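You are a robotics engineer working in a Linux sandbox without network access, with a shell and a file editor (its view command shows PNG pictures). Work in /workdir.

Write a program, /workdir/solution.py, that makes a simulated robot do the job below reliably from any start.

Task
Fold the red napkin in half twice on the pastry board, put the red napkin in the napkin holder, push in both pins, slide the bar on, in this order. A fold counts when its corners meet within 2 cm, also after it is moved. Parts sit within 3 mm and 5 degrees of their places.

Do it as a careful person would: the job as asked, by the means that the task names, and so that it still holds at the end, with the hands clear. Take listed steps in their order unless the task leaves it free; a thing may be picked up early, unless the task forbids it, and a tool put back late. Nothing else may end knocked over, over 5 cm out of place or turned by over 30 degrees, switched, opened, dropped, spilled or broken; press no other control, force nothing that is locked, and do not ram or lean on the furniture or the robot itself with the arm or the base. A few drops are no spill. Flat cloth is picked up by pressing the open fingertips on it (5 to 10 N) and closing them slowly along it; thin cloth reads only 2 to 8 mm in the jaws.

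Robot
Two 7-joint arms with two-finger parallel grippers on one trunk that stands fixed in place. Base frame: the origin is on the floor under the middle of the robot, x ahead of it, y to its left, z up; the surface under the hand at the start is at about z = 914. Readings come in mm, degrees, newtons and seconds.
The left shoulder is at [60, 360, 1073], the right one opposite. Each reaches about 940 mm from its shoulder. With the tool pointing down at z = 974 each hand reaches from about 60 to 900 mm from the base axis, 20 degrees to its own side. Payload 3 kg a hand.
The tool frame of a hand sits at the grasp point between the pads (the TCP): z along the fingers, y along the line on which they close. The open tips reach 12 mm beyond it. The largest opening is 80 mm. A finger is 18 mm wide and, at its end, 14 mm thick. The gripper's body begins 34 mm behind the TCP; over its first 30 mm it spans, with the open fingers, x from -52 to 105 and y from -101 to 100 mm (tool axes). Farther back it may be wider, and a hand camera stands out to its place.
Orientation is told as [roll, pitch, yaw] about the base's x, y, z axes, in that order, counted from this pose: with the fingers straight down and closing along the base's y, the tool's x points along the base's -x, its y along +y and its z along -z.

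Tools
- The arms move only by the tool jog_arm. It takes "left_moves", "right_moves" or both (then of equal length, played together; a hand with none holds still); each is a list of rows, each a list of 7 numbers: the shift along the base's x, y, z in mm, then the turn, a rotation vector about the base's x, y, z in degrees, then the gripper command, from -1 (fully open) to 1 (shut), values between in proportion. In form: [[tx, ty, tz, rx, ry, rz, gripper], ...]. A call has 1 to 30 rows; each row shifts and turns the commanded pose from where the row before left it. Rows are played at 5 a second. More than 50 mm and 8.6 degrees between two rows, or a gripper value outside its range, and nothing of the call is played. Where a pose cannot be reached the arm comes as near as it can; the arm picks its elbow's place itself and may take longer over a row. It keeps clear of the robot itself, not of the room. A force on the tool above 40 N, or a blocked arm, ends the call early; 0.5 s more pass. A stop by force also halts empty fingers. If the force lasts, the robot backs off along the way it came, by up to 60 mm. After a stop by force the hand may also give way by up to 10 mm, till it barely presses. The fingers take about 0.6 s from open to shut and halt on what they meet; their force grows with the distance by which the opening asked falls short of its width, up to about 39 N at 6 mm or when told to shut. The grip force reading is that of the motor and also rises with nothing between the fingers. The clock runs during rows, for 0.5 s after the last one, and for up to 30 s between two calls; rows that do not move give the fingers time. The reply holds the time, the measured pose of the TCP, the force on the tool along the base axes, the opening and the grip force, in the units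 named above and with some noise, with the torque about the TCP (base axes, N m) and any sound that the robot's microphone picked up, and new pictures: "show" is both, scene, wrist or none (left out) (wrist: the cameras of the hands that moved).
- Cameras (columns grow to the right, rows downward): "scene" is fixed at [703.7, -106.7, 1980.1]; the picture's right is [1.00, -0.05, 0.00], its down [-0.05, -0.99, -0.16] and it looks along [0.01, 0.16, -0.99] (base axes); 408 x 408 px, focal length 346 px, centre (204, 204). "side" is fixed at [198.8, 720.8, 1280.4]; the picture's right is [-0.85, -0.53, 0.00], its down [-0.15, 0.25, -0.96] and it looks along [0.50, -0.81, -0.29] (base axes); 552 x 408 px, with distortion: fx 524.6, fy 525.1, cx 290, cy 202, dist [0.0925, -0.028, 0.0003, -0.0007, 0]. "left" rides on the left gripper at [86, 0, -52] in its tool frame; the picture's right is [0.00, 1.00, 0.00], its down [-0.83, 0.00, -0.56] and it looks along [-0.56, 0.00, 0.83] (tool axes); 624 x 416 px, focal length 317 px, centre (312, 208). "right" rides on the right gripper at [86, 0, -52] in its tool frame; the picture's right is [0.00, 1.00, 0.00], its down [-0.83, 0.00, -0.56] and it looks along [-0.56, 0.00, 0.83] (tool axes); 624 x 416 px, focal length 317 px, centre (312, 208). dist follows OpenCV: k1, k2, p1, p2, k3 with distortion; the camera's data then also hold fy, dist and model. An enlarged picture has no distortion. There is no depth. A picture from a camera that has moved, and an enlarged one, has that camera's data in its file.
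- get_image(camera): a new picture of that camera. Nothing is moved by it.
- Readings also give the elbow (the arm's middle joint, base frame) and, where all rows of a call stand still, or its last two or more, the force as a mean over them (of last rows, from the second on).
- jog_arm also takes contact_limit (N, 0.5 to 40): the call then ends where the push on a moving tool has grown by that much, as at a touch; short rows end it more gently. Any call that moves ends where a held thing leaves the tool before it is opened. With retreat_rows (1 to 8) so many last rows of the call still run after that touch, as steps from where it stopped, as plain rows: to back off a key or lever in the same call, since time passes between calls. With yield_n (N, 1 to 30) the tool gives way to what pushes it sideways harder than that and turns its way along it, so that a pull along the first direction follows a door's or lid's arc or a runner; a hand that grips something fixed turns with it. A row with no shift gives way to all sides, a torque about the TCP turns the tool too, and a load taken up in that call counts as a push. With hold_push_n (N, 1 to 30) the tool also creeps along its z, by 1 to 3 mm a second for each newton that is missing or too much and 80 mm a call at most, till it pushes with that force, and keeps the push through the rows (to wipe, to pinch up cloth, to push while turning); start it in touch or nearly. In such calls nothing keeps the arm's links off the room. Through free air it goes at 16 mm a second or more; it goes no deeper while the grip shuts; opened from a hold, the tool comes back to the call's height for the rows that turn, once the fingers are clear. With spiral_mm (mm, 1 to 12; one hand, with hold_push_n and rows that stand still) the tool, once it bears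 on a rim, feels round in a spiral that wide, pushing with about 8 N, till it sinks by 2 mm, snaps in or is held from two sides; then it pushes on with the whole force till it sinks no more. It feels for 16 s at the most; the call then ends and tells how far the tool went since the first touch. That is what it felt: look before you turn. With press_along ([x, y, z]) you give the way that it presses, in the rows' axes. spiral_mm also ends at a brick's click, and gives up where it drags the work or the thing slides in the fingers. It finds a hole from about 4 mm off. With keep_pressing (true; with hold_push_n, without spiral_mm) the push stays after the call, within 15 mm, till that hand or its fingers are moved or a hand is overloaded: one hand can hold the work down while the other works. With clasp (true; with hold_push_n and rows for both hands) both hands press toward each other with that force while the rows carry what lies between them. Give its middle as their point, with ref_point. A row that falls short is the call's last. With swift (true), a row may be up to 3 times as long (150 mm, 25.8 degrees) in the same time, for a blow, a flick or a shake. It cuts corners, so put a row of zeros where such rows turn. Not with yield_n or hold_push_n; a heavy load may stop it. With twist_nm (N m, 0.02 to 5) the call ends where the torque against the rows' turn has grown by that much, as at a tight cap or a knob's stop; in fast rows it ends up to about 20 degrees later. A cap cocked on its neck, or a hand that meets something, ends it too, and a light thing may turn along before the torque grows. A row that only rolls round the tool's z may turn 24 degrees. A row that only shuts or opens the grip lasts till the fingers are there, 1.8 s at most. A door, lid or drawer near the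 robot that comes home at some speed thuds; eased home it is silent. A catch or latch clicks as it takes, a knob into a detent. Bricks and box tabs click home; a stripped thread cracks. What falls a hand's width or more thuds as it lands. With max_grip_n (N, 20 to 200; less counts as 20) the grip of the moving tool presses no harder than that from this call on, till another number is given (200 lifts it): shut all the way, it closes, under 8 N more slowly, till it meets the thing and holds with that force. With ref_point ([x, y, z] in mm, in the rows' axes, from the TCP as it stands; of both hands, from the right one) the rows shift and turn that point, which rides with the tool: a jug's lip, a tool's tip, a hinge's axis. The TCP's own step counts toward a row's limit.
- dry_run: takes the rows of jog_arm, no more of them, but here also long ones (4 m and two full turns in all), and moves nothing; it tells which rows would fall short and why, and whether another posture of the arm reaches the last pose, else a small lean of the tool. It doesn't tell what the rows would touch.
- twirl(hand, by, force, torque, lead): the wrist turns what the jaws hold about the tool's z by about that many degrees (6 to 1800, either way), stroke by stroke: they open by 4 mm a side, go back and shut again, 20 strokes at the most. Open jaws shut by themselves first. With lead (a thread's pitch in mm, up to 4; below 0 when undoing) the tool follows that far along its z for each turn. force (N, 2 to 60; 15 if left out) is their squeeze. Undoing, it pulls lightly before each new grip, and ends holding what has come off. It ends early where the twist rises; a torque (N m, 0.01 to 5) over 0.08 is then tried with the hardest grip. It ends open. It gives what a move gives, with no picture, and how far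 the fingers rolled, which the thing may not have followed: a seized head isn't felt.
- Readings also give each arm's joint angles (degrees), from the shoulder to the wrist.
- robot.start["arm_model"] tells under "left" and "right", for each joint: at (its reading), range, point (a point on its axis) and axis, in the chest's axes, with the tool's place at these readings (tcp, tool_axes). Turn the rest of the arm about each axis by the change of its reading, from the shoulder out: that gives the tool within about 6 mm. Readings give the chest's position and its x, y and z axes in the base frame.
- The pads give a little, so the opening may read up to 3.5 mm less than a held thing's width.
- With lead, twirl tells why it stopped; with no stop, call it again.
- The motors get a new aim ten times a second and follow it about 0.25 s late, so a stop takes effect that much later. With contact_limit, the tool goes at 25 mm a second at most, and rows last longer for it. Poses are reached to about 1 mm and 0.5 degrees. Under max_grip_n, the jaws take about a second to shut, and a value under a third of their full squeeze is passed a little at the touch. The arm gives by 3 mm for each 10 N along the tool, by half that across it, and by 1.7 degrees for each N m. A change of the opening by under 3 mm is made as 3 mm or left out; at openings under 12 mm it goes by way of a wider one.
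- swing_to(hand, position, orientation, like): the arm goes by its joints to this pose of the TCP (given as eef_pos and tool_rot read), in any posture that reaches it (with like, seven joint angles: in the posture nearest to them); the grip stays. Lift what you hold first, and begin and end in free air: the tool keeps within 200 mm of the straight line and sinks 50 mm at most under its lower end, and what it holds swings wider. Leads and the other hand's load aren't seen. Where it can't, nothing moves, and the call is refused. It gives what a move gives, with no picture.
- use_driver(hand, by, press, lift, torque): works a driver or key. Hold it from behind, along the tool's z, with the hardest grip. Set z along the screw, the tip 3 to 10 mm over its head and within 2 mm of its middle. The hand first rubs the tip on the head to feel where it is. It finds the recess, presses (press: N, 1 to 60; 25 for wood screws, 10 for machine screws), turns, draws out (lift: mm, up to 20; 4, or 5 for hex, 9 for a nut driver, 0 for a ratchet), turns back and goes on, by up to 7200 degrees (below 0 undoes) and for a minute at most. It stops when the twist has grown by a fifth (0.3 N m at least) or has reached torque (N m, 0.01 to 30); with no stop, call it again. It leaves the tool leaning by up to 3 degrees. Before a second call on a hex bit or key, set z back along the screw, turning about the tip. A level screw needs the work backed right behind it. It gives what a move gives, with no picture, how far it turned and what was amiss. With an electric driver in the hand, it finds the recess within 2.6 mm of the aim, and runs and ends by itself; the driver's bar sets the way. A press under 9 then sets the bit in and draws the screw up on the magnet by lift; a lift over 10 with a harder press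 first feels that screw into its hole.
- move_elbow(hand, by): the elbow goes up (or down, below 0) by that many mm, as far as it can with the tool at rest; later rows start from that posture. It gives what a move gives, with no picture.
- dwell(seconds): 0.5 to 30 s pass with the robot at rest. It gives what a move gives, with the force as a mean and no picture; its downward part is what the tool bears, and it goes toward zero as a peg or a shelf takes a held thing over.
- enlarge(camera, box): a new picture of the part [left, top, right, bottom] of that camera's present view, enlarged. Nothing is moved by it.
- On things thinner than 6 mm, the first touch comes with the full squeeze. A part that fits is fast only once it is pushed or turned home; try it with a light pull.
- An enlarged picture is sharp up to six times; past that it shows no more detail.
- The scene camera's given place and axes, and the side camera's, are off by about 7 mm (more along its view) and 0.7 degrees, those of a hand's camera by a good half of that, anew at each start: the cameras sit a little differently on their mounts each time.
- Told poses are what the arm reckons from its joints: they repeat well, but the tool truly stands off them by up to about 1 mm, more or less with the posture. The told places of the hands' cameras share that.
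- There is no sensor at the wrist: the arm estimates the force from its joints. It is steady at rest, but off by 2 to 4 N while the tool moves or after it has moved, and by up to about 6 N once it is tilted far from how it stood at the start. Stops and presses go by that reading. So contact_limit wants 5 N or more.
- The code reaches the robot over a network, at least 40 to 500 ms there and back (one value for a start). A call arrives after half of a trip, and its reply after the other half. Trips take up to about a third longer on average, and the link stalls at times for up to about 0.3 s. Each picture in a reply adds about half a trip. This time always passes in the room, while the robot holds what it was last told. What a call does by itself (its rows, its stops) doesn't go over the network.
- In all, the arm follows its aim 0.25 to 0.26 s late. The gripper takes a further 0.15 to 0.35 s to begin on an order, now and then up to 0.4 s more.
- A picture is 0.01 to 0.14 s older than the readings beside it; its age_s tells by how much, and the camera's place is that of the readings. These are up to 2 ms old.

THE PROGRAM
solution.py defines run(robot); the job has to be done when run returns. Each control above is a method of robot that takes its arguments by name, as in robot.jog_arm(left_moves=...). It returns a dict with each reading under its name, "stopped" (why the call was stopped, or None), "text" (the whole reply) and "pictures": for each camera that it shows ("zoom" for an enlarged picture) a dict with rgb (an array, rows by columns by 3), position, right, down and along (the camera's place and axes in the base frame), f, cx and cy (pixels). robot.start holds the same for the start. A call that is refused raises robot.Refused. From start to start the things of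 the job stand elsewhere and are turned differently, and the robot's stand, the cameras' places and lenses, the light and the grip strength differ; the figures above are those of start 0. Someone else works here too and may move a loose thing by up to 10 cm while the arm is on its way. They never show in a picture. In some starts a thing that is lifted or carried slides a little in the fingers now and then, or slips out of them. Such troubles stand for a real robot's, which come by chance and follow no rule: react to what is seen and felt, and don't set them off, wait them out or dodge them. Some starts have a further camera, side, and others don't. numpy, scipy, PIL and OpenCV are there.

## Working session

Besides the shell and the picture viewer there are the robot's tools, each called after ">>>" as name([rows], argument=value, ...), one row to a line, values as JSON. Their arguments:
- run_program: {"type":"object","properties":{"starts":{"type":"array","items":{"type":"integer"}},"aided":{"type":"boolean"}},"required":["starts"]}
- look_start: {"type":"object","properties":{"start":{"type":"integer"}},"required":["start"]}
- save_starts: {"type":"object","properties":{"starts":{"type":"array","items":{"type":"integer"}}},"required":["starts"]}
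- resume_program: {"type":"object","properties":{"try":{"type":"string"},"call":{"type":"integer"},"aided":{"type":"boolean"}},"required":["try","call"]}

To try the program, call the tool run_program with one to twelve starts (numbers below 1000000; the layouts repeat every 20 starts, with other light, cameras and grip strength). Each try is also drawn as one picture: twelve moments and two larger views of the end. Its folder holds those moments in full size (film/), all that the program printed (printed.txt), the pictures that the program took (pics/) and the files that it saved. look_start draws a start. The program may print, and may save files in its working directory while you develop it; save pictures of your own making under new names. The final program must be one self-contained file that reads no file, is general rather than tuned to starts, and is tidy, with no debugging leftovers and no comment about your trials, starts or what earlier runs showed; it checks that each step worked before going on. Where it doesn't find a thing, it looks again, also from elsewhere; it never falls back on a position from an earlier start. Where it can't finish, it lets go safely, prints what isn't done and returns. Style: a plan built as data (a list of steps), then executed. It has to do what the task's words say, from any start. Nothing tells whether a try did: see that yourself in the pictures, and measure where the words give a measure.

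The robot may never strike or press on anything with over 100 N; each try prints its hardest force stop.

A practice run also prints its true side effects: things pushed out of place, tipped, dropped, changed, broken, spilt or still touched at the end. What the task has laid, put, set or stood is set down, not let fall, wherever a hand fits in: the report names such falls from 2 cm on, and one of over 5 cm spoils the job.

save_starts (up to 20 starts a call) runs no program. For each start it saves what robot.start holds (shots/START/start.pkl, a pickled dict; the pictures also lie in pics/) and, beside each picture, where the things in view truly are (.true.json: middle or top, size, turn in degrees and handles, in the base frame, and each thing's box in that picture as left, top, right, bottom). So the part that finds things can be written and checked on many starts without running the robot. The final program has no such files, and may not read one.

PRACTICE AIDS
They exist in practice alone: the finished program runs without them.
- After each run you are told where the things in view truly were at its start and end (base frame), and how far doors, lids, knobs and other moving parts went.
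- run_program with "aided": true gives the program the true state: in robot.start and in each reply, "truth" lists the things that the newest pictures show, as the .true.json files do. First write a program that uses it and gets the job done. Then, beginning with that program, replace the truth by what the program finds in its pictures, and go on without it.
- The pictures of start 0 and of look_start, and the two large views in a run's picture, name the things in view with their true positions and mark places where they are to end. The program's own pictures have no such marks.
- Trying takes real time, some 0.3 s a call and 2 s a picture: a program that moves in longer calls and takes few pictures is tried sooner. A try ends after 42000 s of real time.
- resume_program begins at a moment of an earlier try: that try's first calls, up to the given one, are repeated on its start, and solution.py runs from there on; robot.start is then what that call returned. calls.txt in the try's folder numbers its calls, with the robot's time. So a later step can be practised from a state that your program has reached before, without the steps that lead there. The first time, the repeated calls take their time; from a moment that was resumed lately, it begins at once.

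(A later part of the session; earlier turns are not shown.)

```bash
cd /workdir && ls && wc -l src/* dev/* && cat src/1_head.py src/2_arms.py
```

```text
build.py
dev
grid.py
pics
runs
shots
solution.py
src
start0
truth.py
v
   147 src/1_head.py
   109 src/2_arms.py
   393 src/3_vision.py
   325 src/4_cloth.py
   287 src/5_parts.py
    75 src/6_plan.py
   123 dev/base.py
    61 dev/cal.py
    17 dev/centre.py
    23 dev/col.py
    31 dev/e1.py
   112 dev/e10.py
    43 dev/e11.py
    43 dev/e2.py
    41 dev/e3.py
    41 dev/e4.py
    74 dev/e5.py
    99 dev/e6.py
    20 dev/e7.py
    98 dev/e8.py
    25 dev/e9.py
     9 dev/lib.py
    93 dev/spy.py
    36 dev/t1.py
    14 dev/t2.py
     7 dev/t3.py
    10 dev/t4.py
    19 dev/t5.py
     7 dev/t6.py
     9 dev/vary.py
  2391 total
"""Fold the napkin twice, lay it in its holder, push in the pins, slide the bar on.

Everything is found with the two hand cameras, which are first calibrated on the counter.
Neither arm reaches both the parts and the holder, so the left hand sets each part down on
the cleared board and the right hand takes it from there.
Units are mm, degrees and newtons, in the base frame.
"""
import itertools
import math
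from contextlib import suppress
from functools import partial
from typing import Callable, NamedTuple, Optional

import cv2
import numpy as np
from scipy.optimize import least_squares, minimize
from scipy.spatial.transform import Rotation

LEFT, RIGHT = HANDS = ("left", "right")
SIDE = {LEFT: 1, RIGHT: -1}
OTHER = {LEFT: RIGHT, RIGHT: LEFT}
X, Y, Z = np.eye(3)

# The robot.
DOWN = np.diag([-1.0, 1.0, -1.0])
SHOULDER = {h: np.array([60.0, 360.0 * SIDE[h], 1073.0]) for h in HANDS}
FLANGE, WRIST_OFFSET, WRIST_REACH = 207, 88, 703
TIP = 12                # from the TCP to the fingertips
FINGER = (18, 14)       # width and thickness of a fingertip
STIFFNESS = 2.3         # N for each mm that a hand is told to go into a surface
EMPTY_GAP = 0.9         # shut jaws that read less hold nothing

# The things.
COUNTER = 914
NAPKIN = 298
BOARD_SIZE, BOARD_TOP = 350, COUNTER + 12
HOLDER_FLOOR, HOLDER_TOP, HOLDER_INSIDE = COUNTER + 8, COUNTER + 26, 210
BLOCK_TOP, BLOCK_DEPTH = COUNTER + 20, 16
PIN_LENGTH, PIN_RADIUS, PIN_SPACING, SOCKET_DEPTH = 56, 4, 232, 18
BAR_LENGTH, BAR_WIDTH, BAR_HEIGHT = 254, 22, 18


class Failed(Exception):
    """A step did not work."""


# ---------------------------------------------------------------- geometry

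def vec(*values):
    return np.array(values, float)


def norm(v):
    return float(np.linalg.norm(v))


def unit(v):
    return v / norm(v)


def at(p, z):
    return vec(p[0], p[1], z)


def heading(v):
    return math.degrees(math.atan2(v[1], v[0]))


def toward(angle):
    return vec(math.cos(math.radians(angle)), math.sin(math.radians(angle)), 0)


def wrap(angle, period):
    return (angle + period / 2) % period - period / 2


def turn(rotvec):
    return Rotation.from_rotvec(rotvec, degrees=True).as_matrix()


def turn_between(a, b):
    return Rotation.from_matrix(b @ a.T).as_rotvec(degrees=True)


def tool(yaw, lean=0.0, azimuth=None):
    """Axes of a hand that points down, yawed, with its fingers then leant toward an azimuth."""
    azimuth = yaw if azimuth is None else azimuth
    return turn(lean * toward(azimuth - 90)) @ turn(yaw * Z) @ DOWN


def in_reach(hand, p, axes):
    z = axes[:, 2]
    d = p - FLANGE * z - SHOULDER[hand]
    return math.hypot(d @ z, norm(d - (d @ z) * z) - WRIST_OFFSET) < WRIST_REACH


def least_lean(hand, *stops):
    """The smallest lean with which a hand reaches every (point, yaw, azimuth)."""
    for lean in range(41):
        if all(in_reach(hand, p, tool(yaw, lean, azimuth)) for p, yaw, azimuth in stops):
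            return lean
    raise Failed(f"the {hand} hand does not reach that far")


def tip_drop(axes, gap):
    """How far the lowest corner of the fingertips lies below the TCP."""
    return float(np.abs(axes[2]) @ [FINGER[0] / 2, gap / 2 + FINGER[1], TIP])


class Rect(NamedTuple):
    """A level rectangle: u runs along its length and w across it, to the left of u."""
    centre: np.ndarray
    yaw: float
    length: float = 0.0
    width: float = 0.0

    @property
    def u(self):
        return toward(self.yaw)

    @property
    def w(self):
        return toward(self.yaw + 90)

    def point(self, along, across=0.0, up=0.0):
        return self.centre + self.u * along + self.w * across + Z * up

    def corner(self, end, side):
        return self.point(end * self.length / 2, side * self.width / 2)

    def corners(self):
        return np.array([self.corner(end, side) for end in (-1, 1) for side in (-1, 1)])

    def margin(self, p):
        """How far points lie inside the nearest edge."""
        d = p - self.centre
        return np.minimum(self.length / 2 - np.abs(d @ self.u), self.width / 2 - np.abs(d @ self.w))


def bounding_rect(points, yaw=0.0):
    """The smallest rectangle round the points, with u within 45 degrees of yaw."""
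    yaw += wrap(cv2.minAreaRect(points[:, :2].astype(np.float32))[2] - yaw, 90)
    axes = turn(yaw * Z)
    low, high = (points @ axes).min(0), (points @ axes).max(0)
    return Rect(axes @ (low + high) / 2, yaw, *(high - low)[:2])


# ---------------------------------------------------------------- motion

class Arms:
    """Moves the hands to absolute poses, keeping track of what they were last told."""

    def __init__(self, robot):
        self.robot = robot
        self.reply = robot.start
        self.aim = {h: self.pose(h) for h in HANDS}
        self.opening = dict.fromkeys(HANDS, 80)

    def pos(self, hand):
        return vec(*self.reply[hand + "_eef_pos"])

    def pose(self, hand):
        angles = self.reply[hand + "_tool_rot"]
        return self.pos(hand), Rotation.from_euler("xyz", angles, degrees=True).as_matrix() @ DOWN

    def gap(self, hand):
        return self.reply[hand + "_finger_gap"]

    def load(self, hand):
        return self.reply[hand + "_contact_force"][2]

    def holds(self, hand):
        return self.opening[hand] == 0 and self.gap(hand) > EMPTY_GAP

    def play(self, paths, **options):
        """Play equally long lists of poses. Tells whether the hands got to their end."""
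        for first in range(0, len(next(iter(paths.values()))), 30):
            moves = {}
            for hand, path in paths.items():
                poses = [self.aim[hand]] + path[first:first + 30]
                grip = 1 - self.opening[hand] / 40
                moves[hand + "_moves"] = [np.r_[q - p, turn_between(a, b), grip].tolist()
                                          for (p, a), (q, b) in zip(poses, poses[1:])]
                self.aim[hand] = poses[-1]
            self.reply = self.robot.jog_arm(**moves, **options)
            astray = any(norm(self.aim[h][0] - self.pos(h)) > 14 for h in paths)
            if self.reply["stopped"] or "out of reach" in self.reply["text"] or astray:
                self.aim.update({h: self.pose(h) for h in paths})
                return False
        return True

    def attempt(self, goals, step=40.0, turn_step=8.2, **options):
        """Take each hand through (waypoints..., end axes or None) in straight lines."""
        routes = {h: [self.aim[h][0], *goal[:-1]] for h, goal in goals.items()}
        turns = {h: np.zeros(3) if goal[-1] is None else turn_between(self.aim[h][1], goal[-1])
                 for h, goal in goals.items()}
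        legs = np.max([np.linalg.norm(np.diff(r, axis=0), axis=1) for r in routes.values()], 0)
        legs += 1e-3
        rows = max(legs.sum() / step, max(norm(t) for t in turns.values()) / turn_step)
        counts = np.ceil(rows * legs / legs.sum()).astype(int)
        paths = {}
        for hand, route in routes.items():
            points = [a + (b - a) * k / n for a, b, n in zip(route, route[1:], counts)
                      for k in range(1, n + 1)]
            paths[hand] = [(p, turn(turns[hand] * k / len(points)) @ self.aim[hand][1])
                           for k, p in enumerate(points, 1)]
        return self.play(paths, **options)

    def move(self, goals, step=40.0, **options):
        if not self.attempt(goals, step, **options):
            raise Failed(self.reply["stopped"] or "a hand fell short of its goal")

    def settle(self, hands):
        """In free air, take out what is left between the aim and the measured pose."""
        for _ in range(3):
            paths = {h: [self.aim[h]] for h in hands
                     if norm((self.aim[h][0] - self.pos(h)) * vec(1, 1, 0.5)) > 0.7
                     or norm(turn_between(self.aim[h][1], self.pose(h)[1])) > 0.35}
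            if not paths:
                return
            self.aim.update({h: self.pose(h) for h in paths})
            self.play(paths)

    def shift(self, offsets, step=40.0):
        self.move({h: (self.aim[h][0] + d, None) for h, d in offsets.items()}, step)

    def jaws(self, hands, opening, rows=1):
        self.opening.update(dict.fromkeys(hands, opening))
        self.play({h: [self.aim[h]] * rows for h in hands})

    def press(self, forces, surface, spots=None):
        """Lower the fingertips on a surface till each hand pushes with its force.

        Gives for each hand the commanded height at which it would just touch.
        """
        spots = spots or {h: self.aim[h][0] for h in forces}
        level = {h: surface + tip_drop(self.aim[h][1], self.opening[h]) for h in forces}
        self.move({h: (at(spots[h], level[h] + 22), at(spots[h], level[h] + 5), None)
                   for h in forces}, step=25)
        free = {h: self.load(h) for h in forces}
        down = {h: 5 + forces[h] / STIFFNESS for h in forces}
        for _ in range(6):
            self.shift({h: -Z * d for h, d in down.items()}, step=4)
            push = {h: self.load(h) - free[h] for h in forces}
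            down = {h: float(np.clip((forces[h] - push[h]) / STIFFNESS, -2.5, 2.5))
                    for h in forces if not -1.5 < push[h] - forces[h] < 2}
            if not down:
                return {h: self.aim[h][0][2] + push[h] / STIFFNESS for h in forces}
        raise Failed("the fingertips do not settle on the surface")

    def feel_in(self, hand):
        """Feel round in a small spiral till the held part drops into place."""
        self.play({hand: [self.aim[hand]] * 2}, hold_push_n=12, spiral_mm=4)
        self.aim[hand] = self.pose(hand)
```

```bash
cd /workdir && cat src/3_vision.py
```

```text
# ---------------------------------------------------------------- pictures

def tones(rgb):
    """Redness, yellowness and lightness of each pixel, as logarithms."""
    r, g, b = np.log(cv2.GaussianBlur(rgb.astype(np.float32), (0, 0), 0.8) + 4).transpose(2, 0, 1)
    return np.dstack([r - g, g - b, r])


def stone_tone(rgb):
    """The tones of the counter in a picture; all colours are judged against them."""
    t = tones(rgb).reshape(-1, 3)
    t = t[(t[:, 0] < 0.35) & (t[:, 1] > -0.05) & (t[:, 1] < 0.38) & (t[:, 2] > 3.9)]
    if len(t) < 1000:
        raise Failed("the counter is not in view")
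    return np.median(t, 0)


class View:
    """A hand camera's picture, with the camera's place corrected for its mount."""

    def __init__(self, picture, pose, gap, mount=np.zeros(6), stone=np.zeros(3)):
        self.f = vec(picture["f"], picture.get("fy", picture["f"]))
        self.middle = vec(picture["cx"], picture["cy"]) - 0.5
        self.rgb = np.ascontiguousarray(picture["rgb"])
        if "dist" in picture:
            lens = np.vstack([np.c_[np.diag(self.f), self.middle], Z])
            self.rgb = cv2.undistort(self.rgb, lens, vec(*picture["dist"]))
        self.told = (vec(*picture["position"]),
                     np.array([picture[k] for k in ("right", "down", "along")], float).T)
        self.set_mount(mount)
        self.tones = (tones(self.rgb) - stone).astype(np.float32)
        self.clear = np.ones(self.rgb.shape[:2], np.uint8)
        finger = [(-3, 14), (16, 14), (-3, -12), (5, -40), (36, -40)]
        for side in (-1, 1):
            body = np.array([(x, side * (gap / 2 + y), z) for y, z in finger for x in (-11, 11)])
            shape = self.pixel(pose[0] + body @ pose[1].T).astype(np.int32)
            cv2.fillConvexPoly(self.clear, cv2.convexHull(shape), 0)

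    def set_mount(self, mount):
        eye, axes = self.told
        self.eye, self.axes = eye + axes @ mount[:3], axes @ turn(mount[3:])

    def pixel(self, points):
        d = (points - self.eye) @ self.axes
        return self.middle + self.f * d[..., :2] / np.maximum(d[..., 2:], 1)

    def point(self, pixels, z):
        d = (pixels - self.middle) / self.f @ self.axes[:, :2].T + self.axes[:, 2]
        return self.eye + d * (z - self.eye[2]) / d[..., 2:]

    def sample(self, points):
        """The tones at a grid of points, and which of them the camera sees."""
        u, v = self.pixel(points).astype(np.float32).transpose(2, 0, 1)
        return (cv2.remap(self.tones, u, v, cv2.INTER_LINEAR, borderMode=cv2.BORDER_REPLICATE),
                cv2.remap(self.clear, u, v, cv2.INTER_NEAREST) > 0)


class Map:
    """A level rectangle as seen from straight above, each spot taken from the nearest view."""

    def __init__(self, views, area, cell=1.0):
        self.cell = cell
        along, across = np.meshgrid(np.arange(-area.length / 2, area.length / 2, cell),
                                    np.arange(-area.width / 2, area.width / 2, cell))
        self.points = area.point(along[..., None], across[..., None])
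        merged = np.zeros(self.points.shape, np.float32)
        nearest = np.full(along.shape, np.inf)
        for view in views:
            colour, seen = view.sample(self.points)
            distance = np.where(seen, np.linalg.norm(self.points - view.eye, axis=2), np.inf)
            merged = np.where((distance < nearest)[..., None], colour, merged)
            nearest = np.minimum(distance, nearest)
        self.seen = np.isfinite(nearest)
        self.red, self.yellow, self.light = cv2.split(merged)


def morph(mask, operation, size):
    disc = cv2.getStructuringElement(cv2.MORPH_ELLIPSE, (size, size))
    return cv2.morphologyEx(mask.astype(np.uint8), operation, disc) > 0


def patches(mask, least):
    """The connected parts of a mask with at least so many cells, largest first."""
    _, labels, stats, _ = cv2.connectedComponentsWithStats(mask.astype(np.uint8))
    sizes = stats[1:, cv2.CC_STAT_AREA]
    return [labels == k + 1 for k in np.argsort(-sizes)[:20] if sizes[k] >= least]


def peaks(score, least, count, apart=9):
    """Rows and columns of the highest local maxima."""
    top = (score >= cv2.dilate(score, np.ones((apart, apart)))) & (score > least)
    cells = np.argwhere(top)[np.argsort(-score[top])[:count]]
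    return cells[:, 0], cells[:, 1]


def worktop(z):
    """The stretch of counter that the arms can work on."""
    return Rect(vec(765, 0, z), 0, 510, 1300)


def matching_pixels(a, b):
    """Pairs of pixels at which two views show the same speck on the counter."""
    half, search = 14, 16
    maps = [Map([view], worktop(COUNTER + 4)) for view in (a, b)]
    detail = [cv2.GaussianBlur(m.light - m.red, (0, 0), 1.2)
              - cv2.GaussianBlur(m.light - m.red, (0, 0), 7) for m in maps]
    both = cv2.erode((maps[0].seen & maps[1].seen).astype(np.uint8), np.ones((41, 41)))
    wide = half + search
    both = np.pad(both[wide:-wide, wide:-wide], wide)
    specks = cv2.goodFeaturesToTrack(detail[0], 250, 0.002, 14, mask=both, blockSize=9)
    pairs = []
    for x, y in [] if specks is None else specks[:, 0].astype(int):
        score = cv2.matchTemplate(detail[1][y - wide:y + wide + 1, x - wide:x + wide + 1],
                                  detail[0][y - half:y + half + 1, x - half:x + half + 1],
                                  cv2.TM_CCOEFF_NORMED)
        j, i = np.unravel_index(score.argmax(), score.shape)
        if score[j, i] > 0.8 and 0 < i < 2 * search and 0 < j < 2 * search:
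            fine = [(p - r) / (2 * (p - 2 * q + r) - 1e-9)
                    for p, q, r in (score[j, i - 1:i + 2], score[j - 1:j + 2, i])]
            spot = maps[0].points[y, x]
            pairs.append([a.pixel(spot), b.pixel(spot + at(vec(i, j) - search + fine, 0))])
    return np.reshape(pairs, (-1, 2, 2))


def triangulate(a, in_a, b, in_b):
    """Where two views' rays through pairs of pixels pass closest, and by how much they miss."""
    low, high = [(a.point(in_a, z) - b.point(in_b, z))[:, :2] for z in (COUNTER, COUNTER + 1)]
    rate = high - low
    height = -(low * rate).sum(1, keepdims=True) / ((rate * rate).sum(1, keepdims=True) + 5e-4)
    return a.point(in_a, COUNTER + height), low + rate * height


def fit_mount(views):
    """The shift and turn of a camera on its mount that make its views agree."""
    pairs = [(a, b, matching_pixels(a, b)) for a, b in itertools.combinations(views, 2)]
    if sum(len(pixels) for _, _, pixels in pairs) < 40:
        raise Failed("the hand camera's views have too little in common")

    def misfit(mount):
        for view in views:
            view.set_mount(mount)
        errors = [0.3 * mount / vec(4, 4, 4, 0.4, 0.4, 0.4)]
        for a, b, pixels in pairs:
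            points, miss = triangulate(a, pixels[:, 0], b, pixels[:, 1])
            errors += [miss.ravel(), 0.2 * np.tanh((points[:, 2] - COUNTER) / 3)]
        return np.concatenate(errors)

    return least_squares(misfit, np.zeros(6), loss="soft_l1", f_scale=0.4).x


# ---------------------------------------------------------------- finding things

def yellowish(top):
    """Wood and brass, as against cloth, steel and stone. Shade makes everything yellower."""
    return top.yellow > np.clip(0.14 - 0.14 * top.light, 0.07, 0.27)


def red_checks(top):
    return morph(top.seen & (top.red - top.yellow > 0.45), cv2.MORPH_OPEN, 5)


def dyed_cloth(top):
    """The napkin's red and pink stripes, where they are lit well enough to tell from stone."""
    dyed = (top.red - 1.3 * top.yellow > 0.13) & (top.yellow < 0.07) & (top.light > -1.3)
    return morph(dyed & top.seen, cv2.MORPH_OPEN, 5) | red_checks(top)


def find_board(views):
    top = Map(views, worktop(BOARD_TOP))
    wood = top.seen & yellowish(top) & (top.yellow - top.red > 0.02) & (top.light > -0.9)
    wood = morph(wood, cv2.MORPH_OPEN, 7)
    for part in patches(morph(wood | dyed_cloth(top), cv2.MORPH_CLOSE, 5), 30000):
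        if np.any(part & wood):
            board = bounding_rect(top.points[part & wood])
            if max(abs(board.length - BOARD_SIZE), abs(board.width - BOARD_SIZE)) < 16:
                return Rect(board.centre, board.yaw, BOARD_SIZE, BOARD_SIZE)
    raise Failed("the pastry board is not in full view")


def napkin_outline(views, board):
    """Points on the napkin's visible edge, as it lies on the board."""
    top = Map(views, Rect(board.point(0, 0, 2), board.yaw, BOARD_SIZE + 220, BOARD_SIZE + 220))
    checks = red_checks(top)
    plain = (top.seen & ~yellowish(top) & (board.margin(top.points) > 6)
             & (cv2.distanceTransform(np.uint8(~checks), cv2.DIST_L2, 3) < 50))
    cloth = morph(morph(dyed_cloth(top) | plain, cv2.MORPH_CLOSE, 3), cv2.MORPH_OPEN, 3)
    parts = [part for part in patches(cloth, 2000) if np.count_nonzero(part & checks) > 400]
    if not parts:
        raise Failed("the napkin is not in view")
    contours, _ = cv2.findContours(np.uint8(parts[0]), cv2.RETR_EXTERNAL, cv2.CHAIN_APPROX_NONE)
    x, y = max(contours, key=len)[:, 0].T
    visible = morph(top.seen, cv2.MORPH_ERODE, 5)[y, x]
    if not visible.any():
        raise Failed("the napkin's edge is not in view")
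    return top.points[y[visible], x[visible]]


def napkin_rect(outline, yaw):
    """The rectangle along whose sides most of an outline runs."""
    box = bounding_rect(outline, yaw)

    def rect(p):
        return Rect(box.point(p[0], p[1]), box.yaw + p[2], box.length + p[3], box.width + p[4])

    return rect(least_squares(lambda p: np.r_[rect(p).margin(outline), 0.1 * p], np.zeros(5),
                              loss="cauchy", f_scale=3).x)


def find_checks(views, near, yaw):
    """The field of red checks on the folded napkin. Its centre is their centre of area."""
    top = Map(views, Rect(near, yaw, 440, 440))
    checks = morph(red_checks(top), cv2.MORPH_OPEN, 7)
    fields = patches(morph(checks, cv2.MORPH_DILATE, 37), 10000)
    if not fields:
        raise Failed("the napkin is not in view")
    points = top.points[checks & fields[0]]
    return bounding_rect(points, yaw)._replace(centre=points.mean(0))


def napkin_corner(outline, guess, out_a, out_b):
    """Where the two edges meet that face out_a and out_b, near a guess."""
    near = outline[np.linalg.norm((outline - guess)[:, :2], axis=1) < 50]
    if len(near) < 20:
        raise Failed("the napkin's corner is not where it was")
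    tip = near[np.argmax(near @ (out_a + out_b))]
    if norm((tip - guess)[:2]) > 42:
        raise Failed("the napkin's corner is not where it was")
    near = outline[np.linalg.norm(outline - tip, axis=1) < 28] - tip
    return tip + sum(out * np.percentile(near @ out, 92) for out in (out_a, out_b))


def ring_kernel(cell, *bands):
    """A filter that adds up weighted means over (inner radius, outer radius, weight) bands."""
    n = math.ceil(max(band[1] for band in bands) / cell) + 1
    radius = np.hypot(*np.mgrid[-n:n + 1, -n:n + 1])
    kernel = np.zeros(radius.shape)
    for inner, outer, weight in bands:
        band = np.clip(np.minimum(radius - inner / cell, outer / cell - radius) + 0.5, 0, 1)
        kernel += weight * band / band.sum()
    return kernel


def find_rings(views, area, cell):
    """Middles of the brass rings in an area, the clearest first."""
    top = Map(views, area, cell)
    brass = np.clip((top.yellow - top.red - 0.05) / 0.3, 0, 1) * top.seen
    score = cv2.filter2D(brass, -1, ring_kernel(cell, (5, 8, 1), (8, 11, -1)))
    score = cv2.GaussianBlur(score, (0, 0), 0.7 / cell)
    return top.points[peaks(score, 0.25, 12, round(24 / cell))]


def find_holder(views, area=worktop(HOLDER_TOP), cell=1.0):
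    """The holder's floor, with u along the line through its two sockets."""
    for a, b in itertools.combinations(find_rings(views, area, cell), 2):
        if abs(norm(a - b) - PIN_SPACING) < 7:
            holder = Rect(at((a + b) / 2, HOLDER_FLOOR), wrap(heading(b - a), 180),
                          HOLDER_INSIDE, HOLDER_INSIDE)
            walls = [Map(views, Rect(p, holder.yaw, 10, 180), 2) for p in (a, b)]
            if all(np.median(wall.red[wall.seen]) > 0.06 for wall in walls):
                return holder
    raise Failed("the napkin holder's sockets are not in view")


def brass_streaks(view):
    """The pixels of each patch of brass in a view."""
    red, yellow, light = cv2.split(view.tones)
    brass = (yellow - 0.5 * red > 0.42) & (light > -1.9) & (view.clear > 0)
    brass = morph(morph(brass, cv2.MORPH_CLOSE, 5), cv2.MORPH_OPEN, 3)
    return [np.argwhere(part)[:, ::-1].astype(float) for part in patches(brass, 60)]


def fit_silhouette(view, corners, count, contrast):
    """Fit a convex body to a picture. Gives its parameters and the mean contrast along its edge.

    corners(parameters) are the body's points; contrast compares the tones inside and outside.
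    """
    image = cv2.GaussianBlur(view.tones, (0, 0), 0.8)

    def misfit(parameters):
        hull = cv2.convexHull(view.pixel(corners(parameters)).astype(np.float32))[:, 0]
        sides = np.roll(hull, -1, 0) - hull
        lengths = np.linalg.norm(sides, axis=1) + 1e-6
        ends = np.cumsum(lengths)
        way = (np.arange(400) + 0.5) / 400 * ends[-1]
        k = np.searchsorted(ends, way)
        edge = hull[k] + sides[k] * (1 - (ends[k] - way) / lengths[k])[:, None]
        out = sides[k][:, ::-1] * [1, -1] / lengths[k][:, None]
        u, v = np.float32([edge - 2 * out, edge + 2 * out]).transpose(2, 0, 1)
        seen = cv2.remap(view.clear, u, v, cv2.INTER_NEAREST).all(0)
        return -float(np.mean(contrast(*cv2.remap(image, u, v, cv2.INTER_LINEAR)) * seen))

    simplex = np.vstack([np.zeros(count), np.eye(count)])
    best = minimize(misfit, simplex[0], method="Nelder-Mead",
                    options=dict(initial_simplex=simplex, xatol=0.03, fatol=1e-4))
    return best.x, -best.fun


def brass_contrast(inside, outside):
    return np.tanh((inside - outside) @ vec(-0.5, 1, 0) / 0.4)


def any_contrast(inside, outside):
    return np.tanh(np.linalg.norm((inside - outside) * vec(1.5, 1.5, 1), axis=-1) / 0.4)


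def upright_pins(view, ground, height):
    """Feet of the pins that stand so high above a level."""
    rim = np.array([toward(a) for a in range(0, 360, 20)])
    body = np.vstack([rim * PIN_RADIUS, rim * PIN_RADIUS + Z * (height - 1),
                      rim * (PIN_RADIUS - 1) + Z * height])
    feet = []
    for pixels in brass_streaks(view):
        low, high = view.point(pixels, ground), view.point(pixels, ground + height)
        away = unit(at(low.mean(0) - view.eye, 0))
        by_foot = ((low - view.eye) @ away).min() + PIN_RADIUS
        by_head = ((high - view.eye) @ away).max() - PIN_RADIUS
        guess = at(view.eye + away * by_head, ground)
        if abs(by_foot - by_head) < 10 and worktop(ground).margin(guess) > 0:
            p, contrast = fit_silhouette(view, lambda p: guess + at(p, 0) + body, 2, brass_contrast)
            if contrast > 0.3:
                feet.append(guess + at(p, 0))
    return feet


def streak_ends(pixels):
    middle = pixels.mean(0)
    spread, axes = np.linalg.eigh(np.cov(pixels.T))
    return middle + np.outer([-1, 1], axes[:, 1] * math.sqrt(3 * spread[1]))


def lying_pin(a, b):
    """The axis of a pin that lies on its side, from two views."""
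    for in_a, in_b in itertools.product(*[map(streak_ends, brass_streaks(v)) for v in (a, b)]):
        for order in (1, -1):
            (p, q), miss = triangulate(a, in_a, b, in_b[::order])
            pin = Rect((p + q) / 2, wrap(heading(q - p), 180), PIN_LENGTH, 2 * PIN_RADIUS)
            if (np.abs(miss).max() < 4 and abs(norm((q - p)[:2]) - PIN_LENGTH) < 8
                    and abs(q[2] - p[2]) < 28 and COUNTER - 5 < pin.centre[2] < HOLDER_TOP + 10):
                return pin
    raise Failed("no pin lies in view")


def bar_likeness(view, face):
    """How well a level rectangle passes for the bar's top: grey, smooth and sharply edged."""
    top = Map([view], face._replace(length=face.length + 15, width=face.width + 13))
    body = np.s_[11:-10, 30:-30]
    if top.seen[body].mean() < 0.7 or np.median(top.yellow[body] + 0.1 * top.light[body]) > 0.17:
        return 0.0
    image = np.dstack([top.red, top.yellow, top.light])
    across = np.linalg.norm(cv2.blur(image[2:] - image[:-2], (21, 1)), axis=2)[:, 15:-15]
    along = np.linalg.norm(np.mean(image[9:-8, 2:] - image[9:-8, :-2], 0), axis=1)
    edges = [np.median(across[2:10], 1).max(), np.median(across[-10:-2], 1).max(),
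             along[2:11].max(), along[-11:-2].max()]
    grain = np.linalg.norm(np.diff(cv2.blur(image, (3, 3))[body][:, ::4], 2, axis=1), axis=2)
    return float(np.prod(edges) ** 0.25 / (np.median(grain) + 0.01))


def find_bar(view, levels, expected=None):
    """The bar's underside, about on one of the levels. Pairs of dark spots are tried as holes."""
    best, bar = 0.0, None
    for level in levels:
        top = Map([view], worktop(level + BAR_HEIGHT))
        darkness = cv2.filter2D(top.light, -1, ring_kernel(1, (0, 4.5, -1), (6, 9, 1)))
        darkness *= morph(top.seen, cv2.MORPH_ERODE, 11) & (cv2.blur(top.red, (15, 15)) < 0.2)
        cells = peaks(darkness, 0.15, 100)
        holes = zip(top.points[cells], np.minimum(darkness[cells], 0.6) / 0.6)
        for (a, dark_a), (b, dark_b) in itertools.combinations(holes, 2):
            scale = norm(a - b) / PIN_SPACING
            if abs(scale - 1) < 0.04:
                face = Rect((a + b) / 2, wrap(heading(b - a), 180), BAR_LENGTH * scale, BAR_WIDTH)
                score = bar_likeness(view, face) * math.sqrt(dark_a * dark_b)
                middle = view.eye + (face.centre - view.eye) / scale - BAR_HEIGHT * Z
                if expected is not None and norm(middle - expected) < 15:
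                    score *= 2
                if score > best:
                    best, bar = score, Rect(middle, face.yaw, BAR_LENGTH, BAR_WIDTH)
    if best < 4.5:
        raise Failed("the bar is not in view")
    return bar


def bar_on_board(view, expected):
    """The exact place of the bar, from the outline of its top against the wood."""
    rough = find_bar(view, [BOARD_TOP], expected)
    middle = view.point(view.pixel(rough.centre + BAR_HEIGHT * Z), BOARD_TOP + BAR_HEIGHT)

    def face(p):
        return rough._replace(centre=middle + at(p, 0), yaw=rough.yaw + p[2] / 2)

    p, _ = fit_silhouette(view, lambda p: face(p).corners(), 3, any_contrast)
    return face(p)._replace(centre=at(face(p).centre, BOARD_TOP))
```

```bash
cd /workdir && cat src/4_cloth.py
```

```text
# ---------------------------------------------------------------- the job

class Job:
    """The robot, and what it has found out so far."""

    def __init__(self, robot):
        self.robot = robot
        self.arms = Arms(robot)
        self.mount = {h: np.zeros(6) for h in HANDS}
        self.stone = {}
        self.board = self.holder = self.napkin = None
        self.surveyed = None    # the arms' reply at the last survey
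        self.stray = None       # where a part was last known to be after it got away

    def view(self, hand):
        picture = self.robot.get_image(camera=hand)["pictures"][hand]
        if hand not in self.stone:
            self.stone[hand] = stone_tone(picture["rgb"])
        return View(picture, self.arms.pose(hand), self.arms.gap(hand), self.mount[hand],
                    self.stone[hand])


def mirrored(hand, x, y, z, yaw, lean=0.0, azimuth=0.0):
    """A pose given for the left hand, as either hand takes it on its own side."""
    side = SIDE[hand]
    return vec(x, y * side, z), tool(yaw * side, lean, azimuth * side)


def aside(hand):
    return mirrored(hand, 600, 330, 1090, -90)


def reaching(hand, p, yaw, azimuth=None):
    """The most upright axes with that yaw in which a hand reaches a point."""
    azimuth = heading(p - SHOULDER[hand]) if azimuth is None else azimuth
    return tool(yaw, least_lean(hand, (p, yaw, azimuth)), azimuth)


def calibrate(job):
    views = {h: [] for h in HANDS}
    for pose in [(560, 230, 1150, 0), (660, 190, 1030, -60, 20, 120), (700, 210, 1060, -70),
                 (660, 190, 1020, -150)]:
        job.arms.move({h: mirrored(h, *pose) for h in HANDS})
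        for hand in HANDS:
            views[hand].append(job.view(hand))
    job.mount = {h: fit_mount(views[h]) for h in HANDS}


# ---------------------------------------------------------------- the napkin

CLOTH_TCP = BOARD_TOP + TIP
# The legs of a fold, with a look after each: (distance short of the far edge, height).
FIRST_ARC = [[(175, 108), (145, 108)], [(118, 96), (72, 48)], [(30, 8)]]
SECOND_ARC = [[(175, 110), (145, 110)], [(128, 103), (75, 52)], [(35, 14)]]
STROKE_FORCE = 1.5
BITES = (42, 48, 54)
ROLL2 = 2.0


def look_at_board(job):
    for x, y, z in [(700, 130, 1130), (740, 170, 1230), (640, 230, 1230)]:
        job.arms.opening.update(dict.fromkeys(HANDS, 80))
        job.arms.move({h: mirrored(h, x, y, z, -90) for h in HANDS})
        views = [job.view(h) for h in HANDS]
        with suppress(Failed):
            job.board = find_board(views)
            return views
    raise Failed("the pastry board is not in view")


def survey(job):
    """The napkin as it lies on the board; it is looked at anew once the arms have moved."""
    if job.surveyed is not job.arms.reply:
        views = look_at_board(job)
        job.napkin = napkin_rect(napkin_outline(views, job.board), job.board.yaw)
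        job.surveyed = job.arms.reply
    return job.napkin


def measures(job, length, width):
    """Whether the napkin's outline has these shares of its full size."""
    napkin = survey(job)
    return max(abs(napkin.length - length * NAPKIN), abs(napkin.width - width * NAPKIN)) < 16


def lies_square(job):
    napkin, board = survey(job), job.board
    return (abs(napkin.yaw - board.yaw) < 7 and board.margin(napkin.corners()).min() > -20
            and all(board.margin(napkin.corner(-1, side)) > 14 for side in (-1, 1)))


def lies_lengthwise(job):
    return measures(job, 1, 0.5) and lies_square(job)


def square_up(job):
    """Slide the open napkin wholly on to the board, in line with its edges."""
    arms, board, napkin = job.arms, job.board, job.napkin
    edge = napkin.point(-napkin.length / 2)
    along = max((edge - board.centre) @ board.u, 25 - BOARD_SIZE / 2)
    starts = {h: edge + napkin.u * 190 + napkin.w * 118 * SIDE[h] for h in HANDS}
    ends = {h: board.point(along + 190, 118 * SIDE[h], 2) for h in HANDS}
    arms.opening.update(dict.fromkeys(HANDS, 14))
    farthest = {h: max(starts[h], ends[h], key=lambda p: norm(p - SHOULDER[h])) for h in HANDS}
    arms.move({h: (starts[h] + 70 * Z, reaching(h, farthest[h] + 70 * Z, -45 * SIDE[h],
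                                                -45 * SIDE[h])) for h in HANDS})
    arms.press(dict.fromkeys(HANDS, 4), BOARD_TOP + 1)
    arms.shift({h: ends[h] - starts[h] for h in HANDS}, step=8)
    arms.shift(dict.fromkeys(HANDS, 50 * Z))


def corner_below(job, hand, guess, end):
    """A hand's close look at the napkin's corner on its side, at the near (-1) or far end."""
    outline = napkin_outline([job.view(hand)], job.board)
    return napkin_corner(outline, guess, job.napkin.u * end, job.napkin.w * SIDE[hand])


def pinch_corners(job, guesses, bite, roll, slack):
    """Pinch so much of near corners' diagonals: one fingertip on the cloth, one on the board.

    The roll makes up for the cloth's thickness. Gives the corners' places before the pinch.
    """
    arms, napkin = job.arms, job.napkin
    inward = {h: unit(napkin.u - napkin.w * SIDE[h]) for h in guesses}
    inset = {h: (bite - 8) / 2 * inward[h] for h in guesses}
    arms.opening.update(dict.fromkeys(guesses, bite + 8))
    arms.move({h: (at(p + inset[h], CLOTH_TCP + 55),
                   tool(napkin.yaw - 135 * SIDE[h], roll, heading(inward[h])))
               for h, p in guesses.items()})
    arms.settle(guesses)
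    corners = {h: corner_below(job, h, p, -1) for h, p in guesses.items()}
    arms.press(dict.fromkeys(guesses, 7), BOARD_TOP, {h: corners[h] + inset[h] for h in guesses})
    if slack:
        arms.shift({h: -napkin.w * SIDE[h] * slack for h in guesses}, step=3)
    arms.jaws(guesses, 0, rows=2)
    arms.shift(dict.fromkeys(guesses, 18 * Z), step=10)
    check_held(job, guesses)
    return corners


def check_held(job, hands):
    for hand in hands:
        if not job.arms.holds(hand):
            raise Failed(f"the {hand} hand holds nothing")


def lay_over(job, arc, yaw, lean):
    """Draw the held corners back till the far edge is in reach, then lay them on that edge."""
    arms, board, width = job.arms, job.board, job.napkin.width
    half = norm((arms.pos(LEFT) - arms.pos(RIGHT))[:2]) / 2 - 0.5
    far = Rect(at(board.point(max(-5, 750 - board.centre[0])), CLOTH_TCP), board.yaw)
    job.napkin = job.napkin._replace(yaw=board.yaw)
    arms.move({h: (far.point(-258, half * SIDE[h], 57), None) for h in HANDS}, step=18)
    begin = {h: arms.aim[h][1] for h in HANDS}
    for leg, share in zip(arc, (0.6, 0.88, 1.0)):
        goals = {}
        for hand in HANDS:
            end_yaw = far.yaw - yaw * SIDE[hand]
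            last = far.point(-25, half * SIDE[hand], 50)
            axes = tool(end_yaw, max(lean, least_lean(hand, (last, end_yaw, end_yaw))))
            goals[hand] = (*[far.point(-short, half * SIDE[hand], up) for short, up in leg],
                           turn(share * turn_between(begin[hand], axes)) @ begin[hand])
        arms.move(goals, step=16 if share < 1 else 12)
        check_held(job, HANDS)
        if share < 1:
            with suppress(Failed):
                left, right = [corner_below(job, h, far.point(0, width / 2 * SIDE[h]), 1)
                               for h in HANDS]
                skew = wrap(heading(left - right) - 90 - board.yaw, 360) * width / NAPKIN
                far = Rect(at((left + right) / 2, CLOTH_TCP), board.yaw + skew)
    arms.jaws(HANDS, 50)
    arms.shift({h: 50 * Z + 8 * far.u + 10 * far.w * SIDE[h] for h in HANDS}, step=20)
    job.napkin = Rect(at(far.point(-NAPKIN / 4), BOARD_TOP + 2), far.yaw, NAPKIN / 2, width)


def fold_once(job):
    if not measures(job, 1, 1):
        raise Failed("the napkin does not lie open")
    pinch_corners(job, {h: job.napkin.corner(-1, SIDE[h]) for h in HANDS}, 36, roll=1.2, slack=7)
    lay_over(job, FIRST_ARC, yaw=45, lean=0)


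def pinch_both_layers(job):
    """Pinch the two loose corners, and peel them back to see that neither stays on the board."""
    arms, napkin = job.arms, job.napkin
    corner, inward = napkin.corner(-1, 1), unit(napkin.u - napkin.w)
    for bite in BITES:
        corner = pinch_corners(job, {LEFT: corner}, bite, roll=ROLL2, slack=0)[LEFT]
        spot = arms.aim[LEFT][0]
        arms.move({LEFT: (at(spot + 45 * inward, CLOTH_TCP + 45), None)}, step=14)
        under = Map([job.view(LEFT)], Rect(corner + 22 * inward, heading(inward), 24, 30))
        if arms.holds(LEFT) and bare(under):
            arms.move({LEFT: (spot, None)}, step=14)
            return
        arms.move({LEFT: (at(spot, CLOTH_TCP + 4), None)}, step=14)
        arms.jaws([LEFT], 60)
        arms.shift({LEFT: 40 * Z})
    raise Failed("the lower layer stays behind")


def bare(under):
    return yellowish(under).mean() > 0.7


def fold_again(job):
    """The corners are so close that the hands pinch in turn and then lean apart."""
    if not measures(job, 1, 0.5):
        raise Failed("the napkin does not lie folded in half")
    arms, napkin = job.arms, job.napkin
    arms.move({h: (at(napkin.corner(-1, SIDE[h]) + napkin.w * out, CLOTH_TCP + 75),
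                   tool(napkin.yaw - 130 * SIDE[h])) for h, out in ((LEFT, 0), (RIGHT, -140))})
    pinch_both_layers(job)
    arms.move({LEFT: (arms.aim[LEFT][0] - 8 * napkin.w, tool(napkin.yaw - 100, 20))}, step=10)
    pinch_corners(job, {RIGHT: napkin.corner(-1, -1)}, 40, roll=1.6, slack=7)
    arms.move({RIGHT: (arms.aim[RIGHT][0] + 2 * napkin.w, tool(napkin.yaw + 100, 20))}, step=10)
    lay_over(job, SECOND_ARC, yaw=65, lean=20)


def stroke(job, hand, start, end, level):
    """Brush the fingertips along the cloth, then lift them."""
    z = level - STROKE_FORCE / STIFFNESS
    job.arms.move({hand: (at(start, z), at(end, z), None)}, step=9)
    job.arms.shift({hand: 35 * Z})


def smooth_corners(job):
    """Stroke each laid corner flat while the other hand holds the napkin."""
    arms, napkin = job.arms, job.napkin
    out = {h: unit(napkin.u + napkin.w * SIDE[h]) for h in HANDS}
    starts = {h: napkin.corner(1, SIDE[h]) - 70 * out[h] for h in HANDS}
    ends = {h: starts[h] + 92 * out[h] for h in HANDS}
    arms.opening.update(dict.fromkeys(HANDS, 13))
    arms.move({h: (starts[h] + 55 * Z, reaching(h, ends[h] + 45 * Z, napkin.yaw - 135 * SIDE[h],
                                                heading(out[h]))) for h in HANDS})
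    level = arms.press(dict.fromkeys(HANDS, 7), BOARD_TOP + 2)
    stroke(job, RIGHT, starts[RIGHT], ends[RIGHT], level[RIGHT])
    arms.press({RIGHT: 7}, BOARD_TOP + 2, starts)
    stroke(job, LEFT, starts[LEFT], ends[LEFT], level[LEFT])
    arms.shift({RIGHT: 40 * Z})


def smooth_top(job):
    """Stroke the upper half of the square out to its corners while the other hand holds it."""
    arms, napkin = job.arms, job.napkin
    arms.opening.update(dict.fromkeys(HANDS, 16))
    for hand, strokes in ((LEFT, [((-25, 25), (5, 95)), ((5, 22), (92, 88))]),
                          (RIGHT, [((20, 25), (90, 90))])):
        other, side = OTHER[hand], SIDE[hand]
        strokes = [[napkin.point(x, y * side) for x, y in ends] for ends in strokes]
        spots = {hand: strokes[0][0], other: napkin.point(-45, -55 * side)}
        arms.move({h: (at(p + 12 * napkin.w * SIDE[h], CLOTH_TCP + 45),
                       tool(napkin.yaw - 90 * SIDE[h], 21)) for h, p in spots.items()})
        level = arms.press({hand: 5, other: 8}, BOARD_TOP + 4, spots)[hand]
        for k, (start, end) in enumerate(strokes):
            if k:
                arms.move({hand: (at(start, level + 30), at(start, level + 5), None)})
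            stroke(job, hand, start, end, level)
        arms.shift({other: 40 * Z})


def slide_napkin(job, hand, centre, by, surface, end_yaw):
    """Press on the napkin's middle with open fingers, then shift and turn it as one piece."""
    arms = job.arms
    lean = least_lean(hand, (centre + 50 * Z, end_yaw, end_yaw))
    arms.opening[hand] = 80
    arms.move({hand: (at(job.napkin.centre, surface + 60), tool(end_yaw - by, lean)),
               OTHER[hand]: aside(OTHER[hand])})
    arms.press({hand: 8}, surface)
    goal = at(centre, arms.aim[hand][0][2])
    for yaw in (end_yaw - 0.45 * by, end_yaw):
        arms.move({hand: (goal, tool(yaw, lean))}, step=10, turn_step=6.5)
    arms.shift({hand: 50 * Z})


def turn_strip(job):
    """Turn the halved napkin a quarter turn, so that the second fold goes like the first."""
    napkin, board = job.napkin, job.board
    by = board.yaw - napkin.yaw + (93 if napkin.width > napkin.length else 0)
    slide_napkin(job, LEFT, board.point(5), by, BOARD_TOP + 2, board.yaw)


def look_for_holder(job):
    """Find the holder with the right hand's camera. Gives the view that showed it."""
    middle = job.holder.centre if job.holder else vec(690, -325, 0)
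    for x, y, z in [(0, -45, 1095), (0, -120, 1190), (-40, 20, 1190)]:
        job.arms.opening[RIGHT] = 80
        job.arms.move({RIGHT: (at(middle + vec(x, y, 0), z), tool(90)), LEFT: aside(LEFT)})
        view = job.view(RIGHT)
        with suppress(Failed):
            job.holder = find_holder([view])
            return view
    raise Failed("the napkin holder is not in view")


def carry_napkin(job):
    """Pinch the side that faces the holder and draw the square in, low, so that it stays flat."""
    arms, napkin, holder = job.arms, job.napkin, job.holder
    opening, inset = 48, 16
    spot = napkin.point(0, inset - napkin.width / 2)
    arms.opening[RIGHT] = opening
    arms.move({RIGHT: (at(spot, CLOTH_TCP + 60), tool(napkin.yaw, 2.5, napkin.yaw + 90))})
    arms.press({RIGHT: 8}, BOARD_TOP)
    arms.jaws([RIGHT], 0, rows=2)
    arms.move({RIGHT: (arms.aim[RIGHT][0] + 42 * Z - 10 * napkin.w, None)}, step=12)
    check_held(job, [RIGHT])
    end = holder.point(0, inset + opening / 2 - napkin.width / 2)
    arms.move({RIGHT: (at(end + 110 * holder.w, CLOTH_TCP + 40),
                       at(end, HOLDER_FLOOR + TIP + 5), tool(holder.yaw))}, step=16)
    check_held(job, [RIGHT])
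    arms.jaws([RIGHT], 70)
    arms.shift({RIGHT: 50 * Z}, step=20)


def centred_in_holder(job):
    view = look_for_holder(job)
    holder = job.holder
    napkin = job.napkin = find_checks([view], holder.point(0, 0, 8), holder.yaw)
    return norm((napkin.centre - holder.centre)[:2]) < 7 and abs(napkin.yaw - holder.yaw) < 5


def centre_napkin(job):
    by = job.holder.yaw - job.napkin.yaw
    slide_napkin(job, RIGHT, job.holder.centre, by, HOLDER_FLOOR + 4, 90)
```

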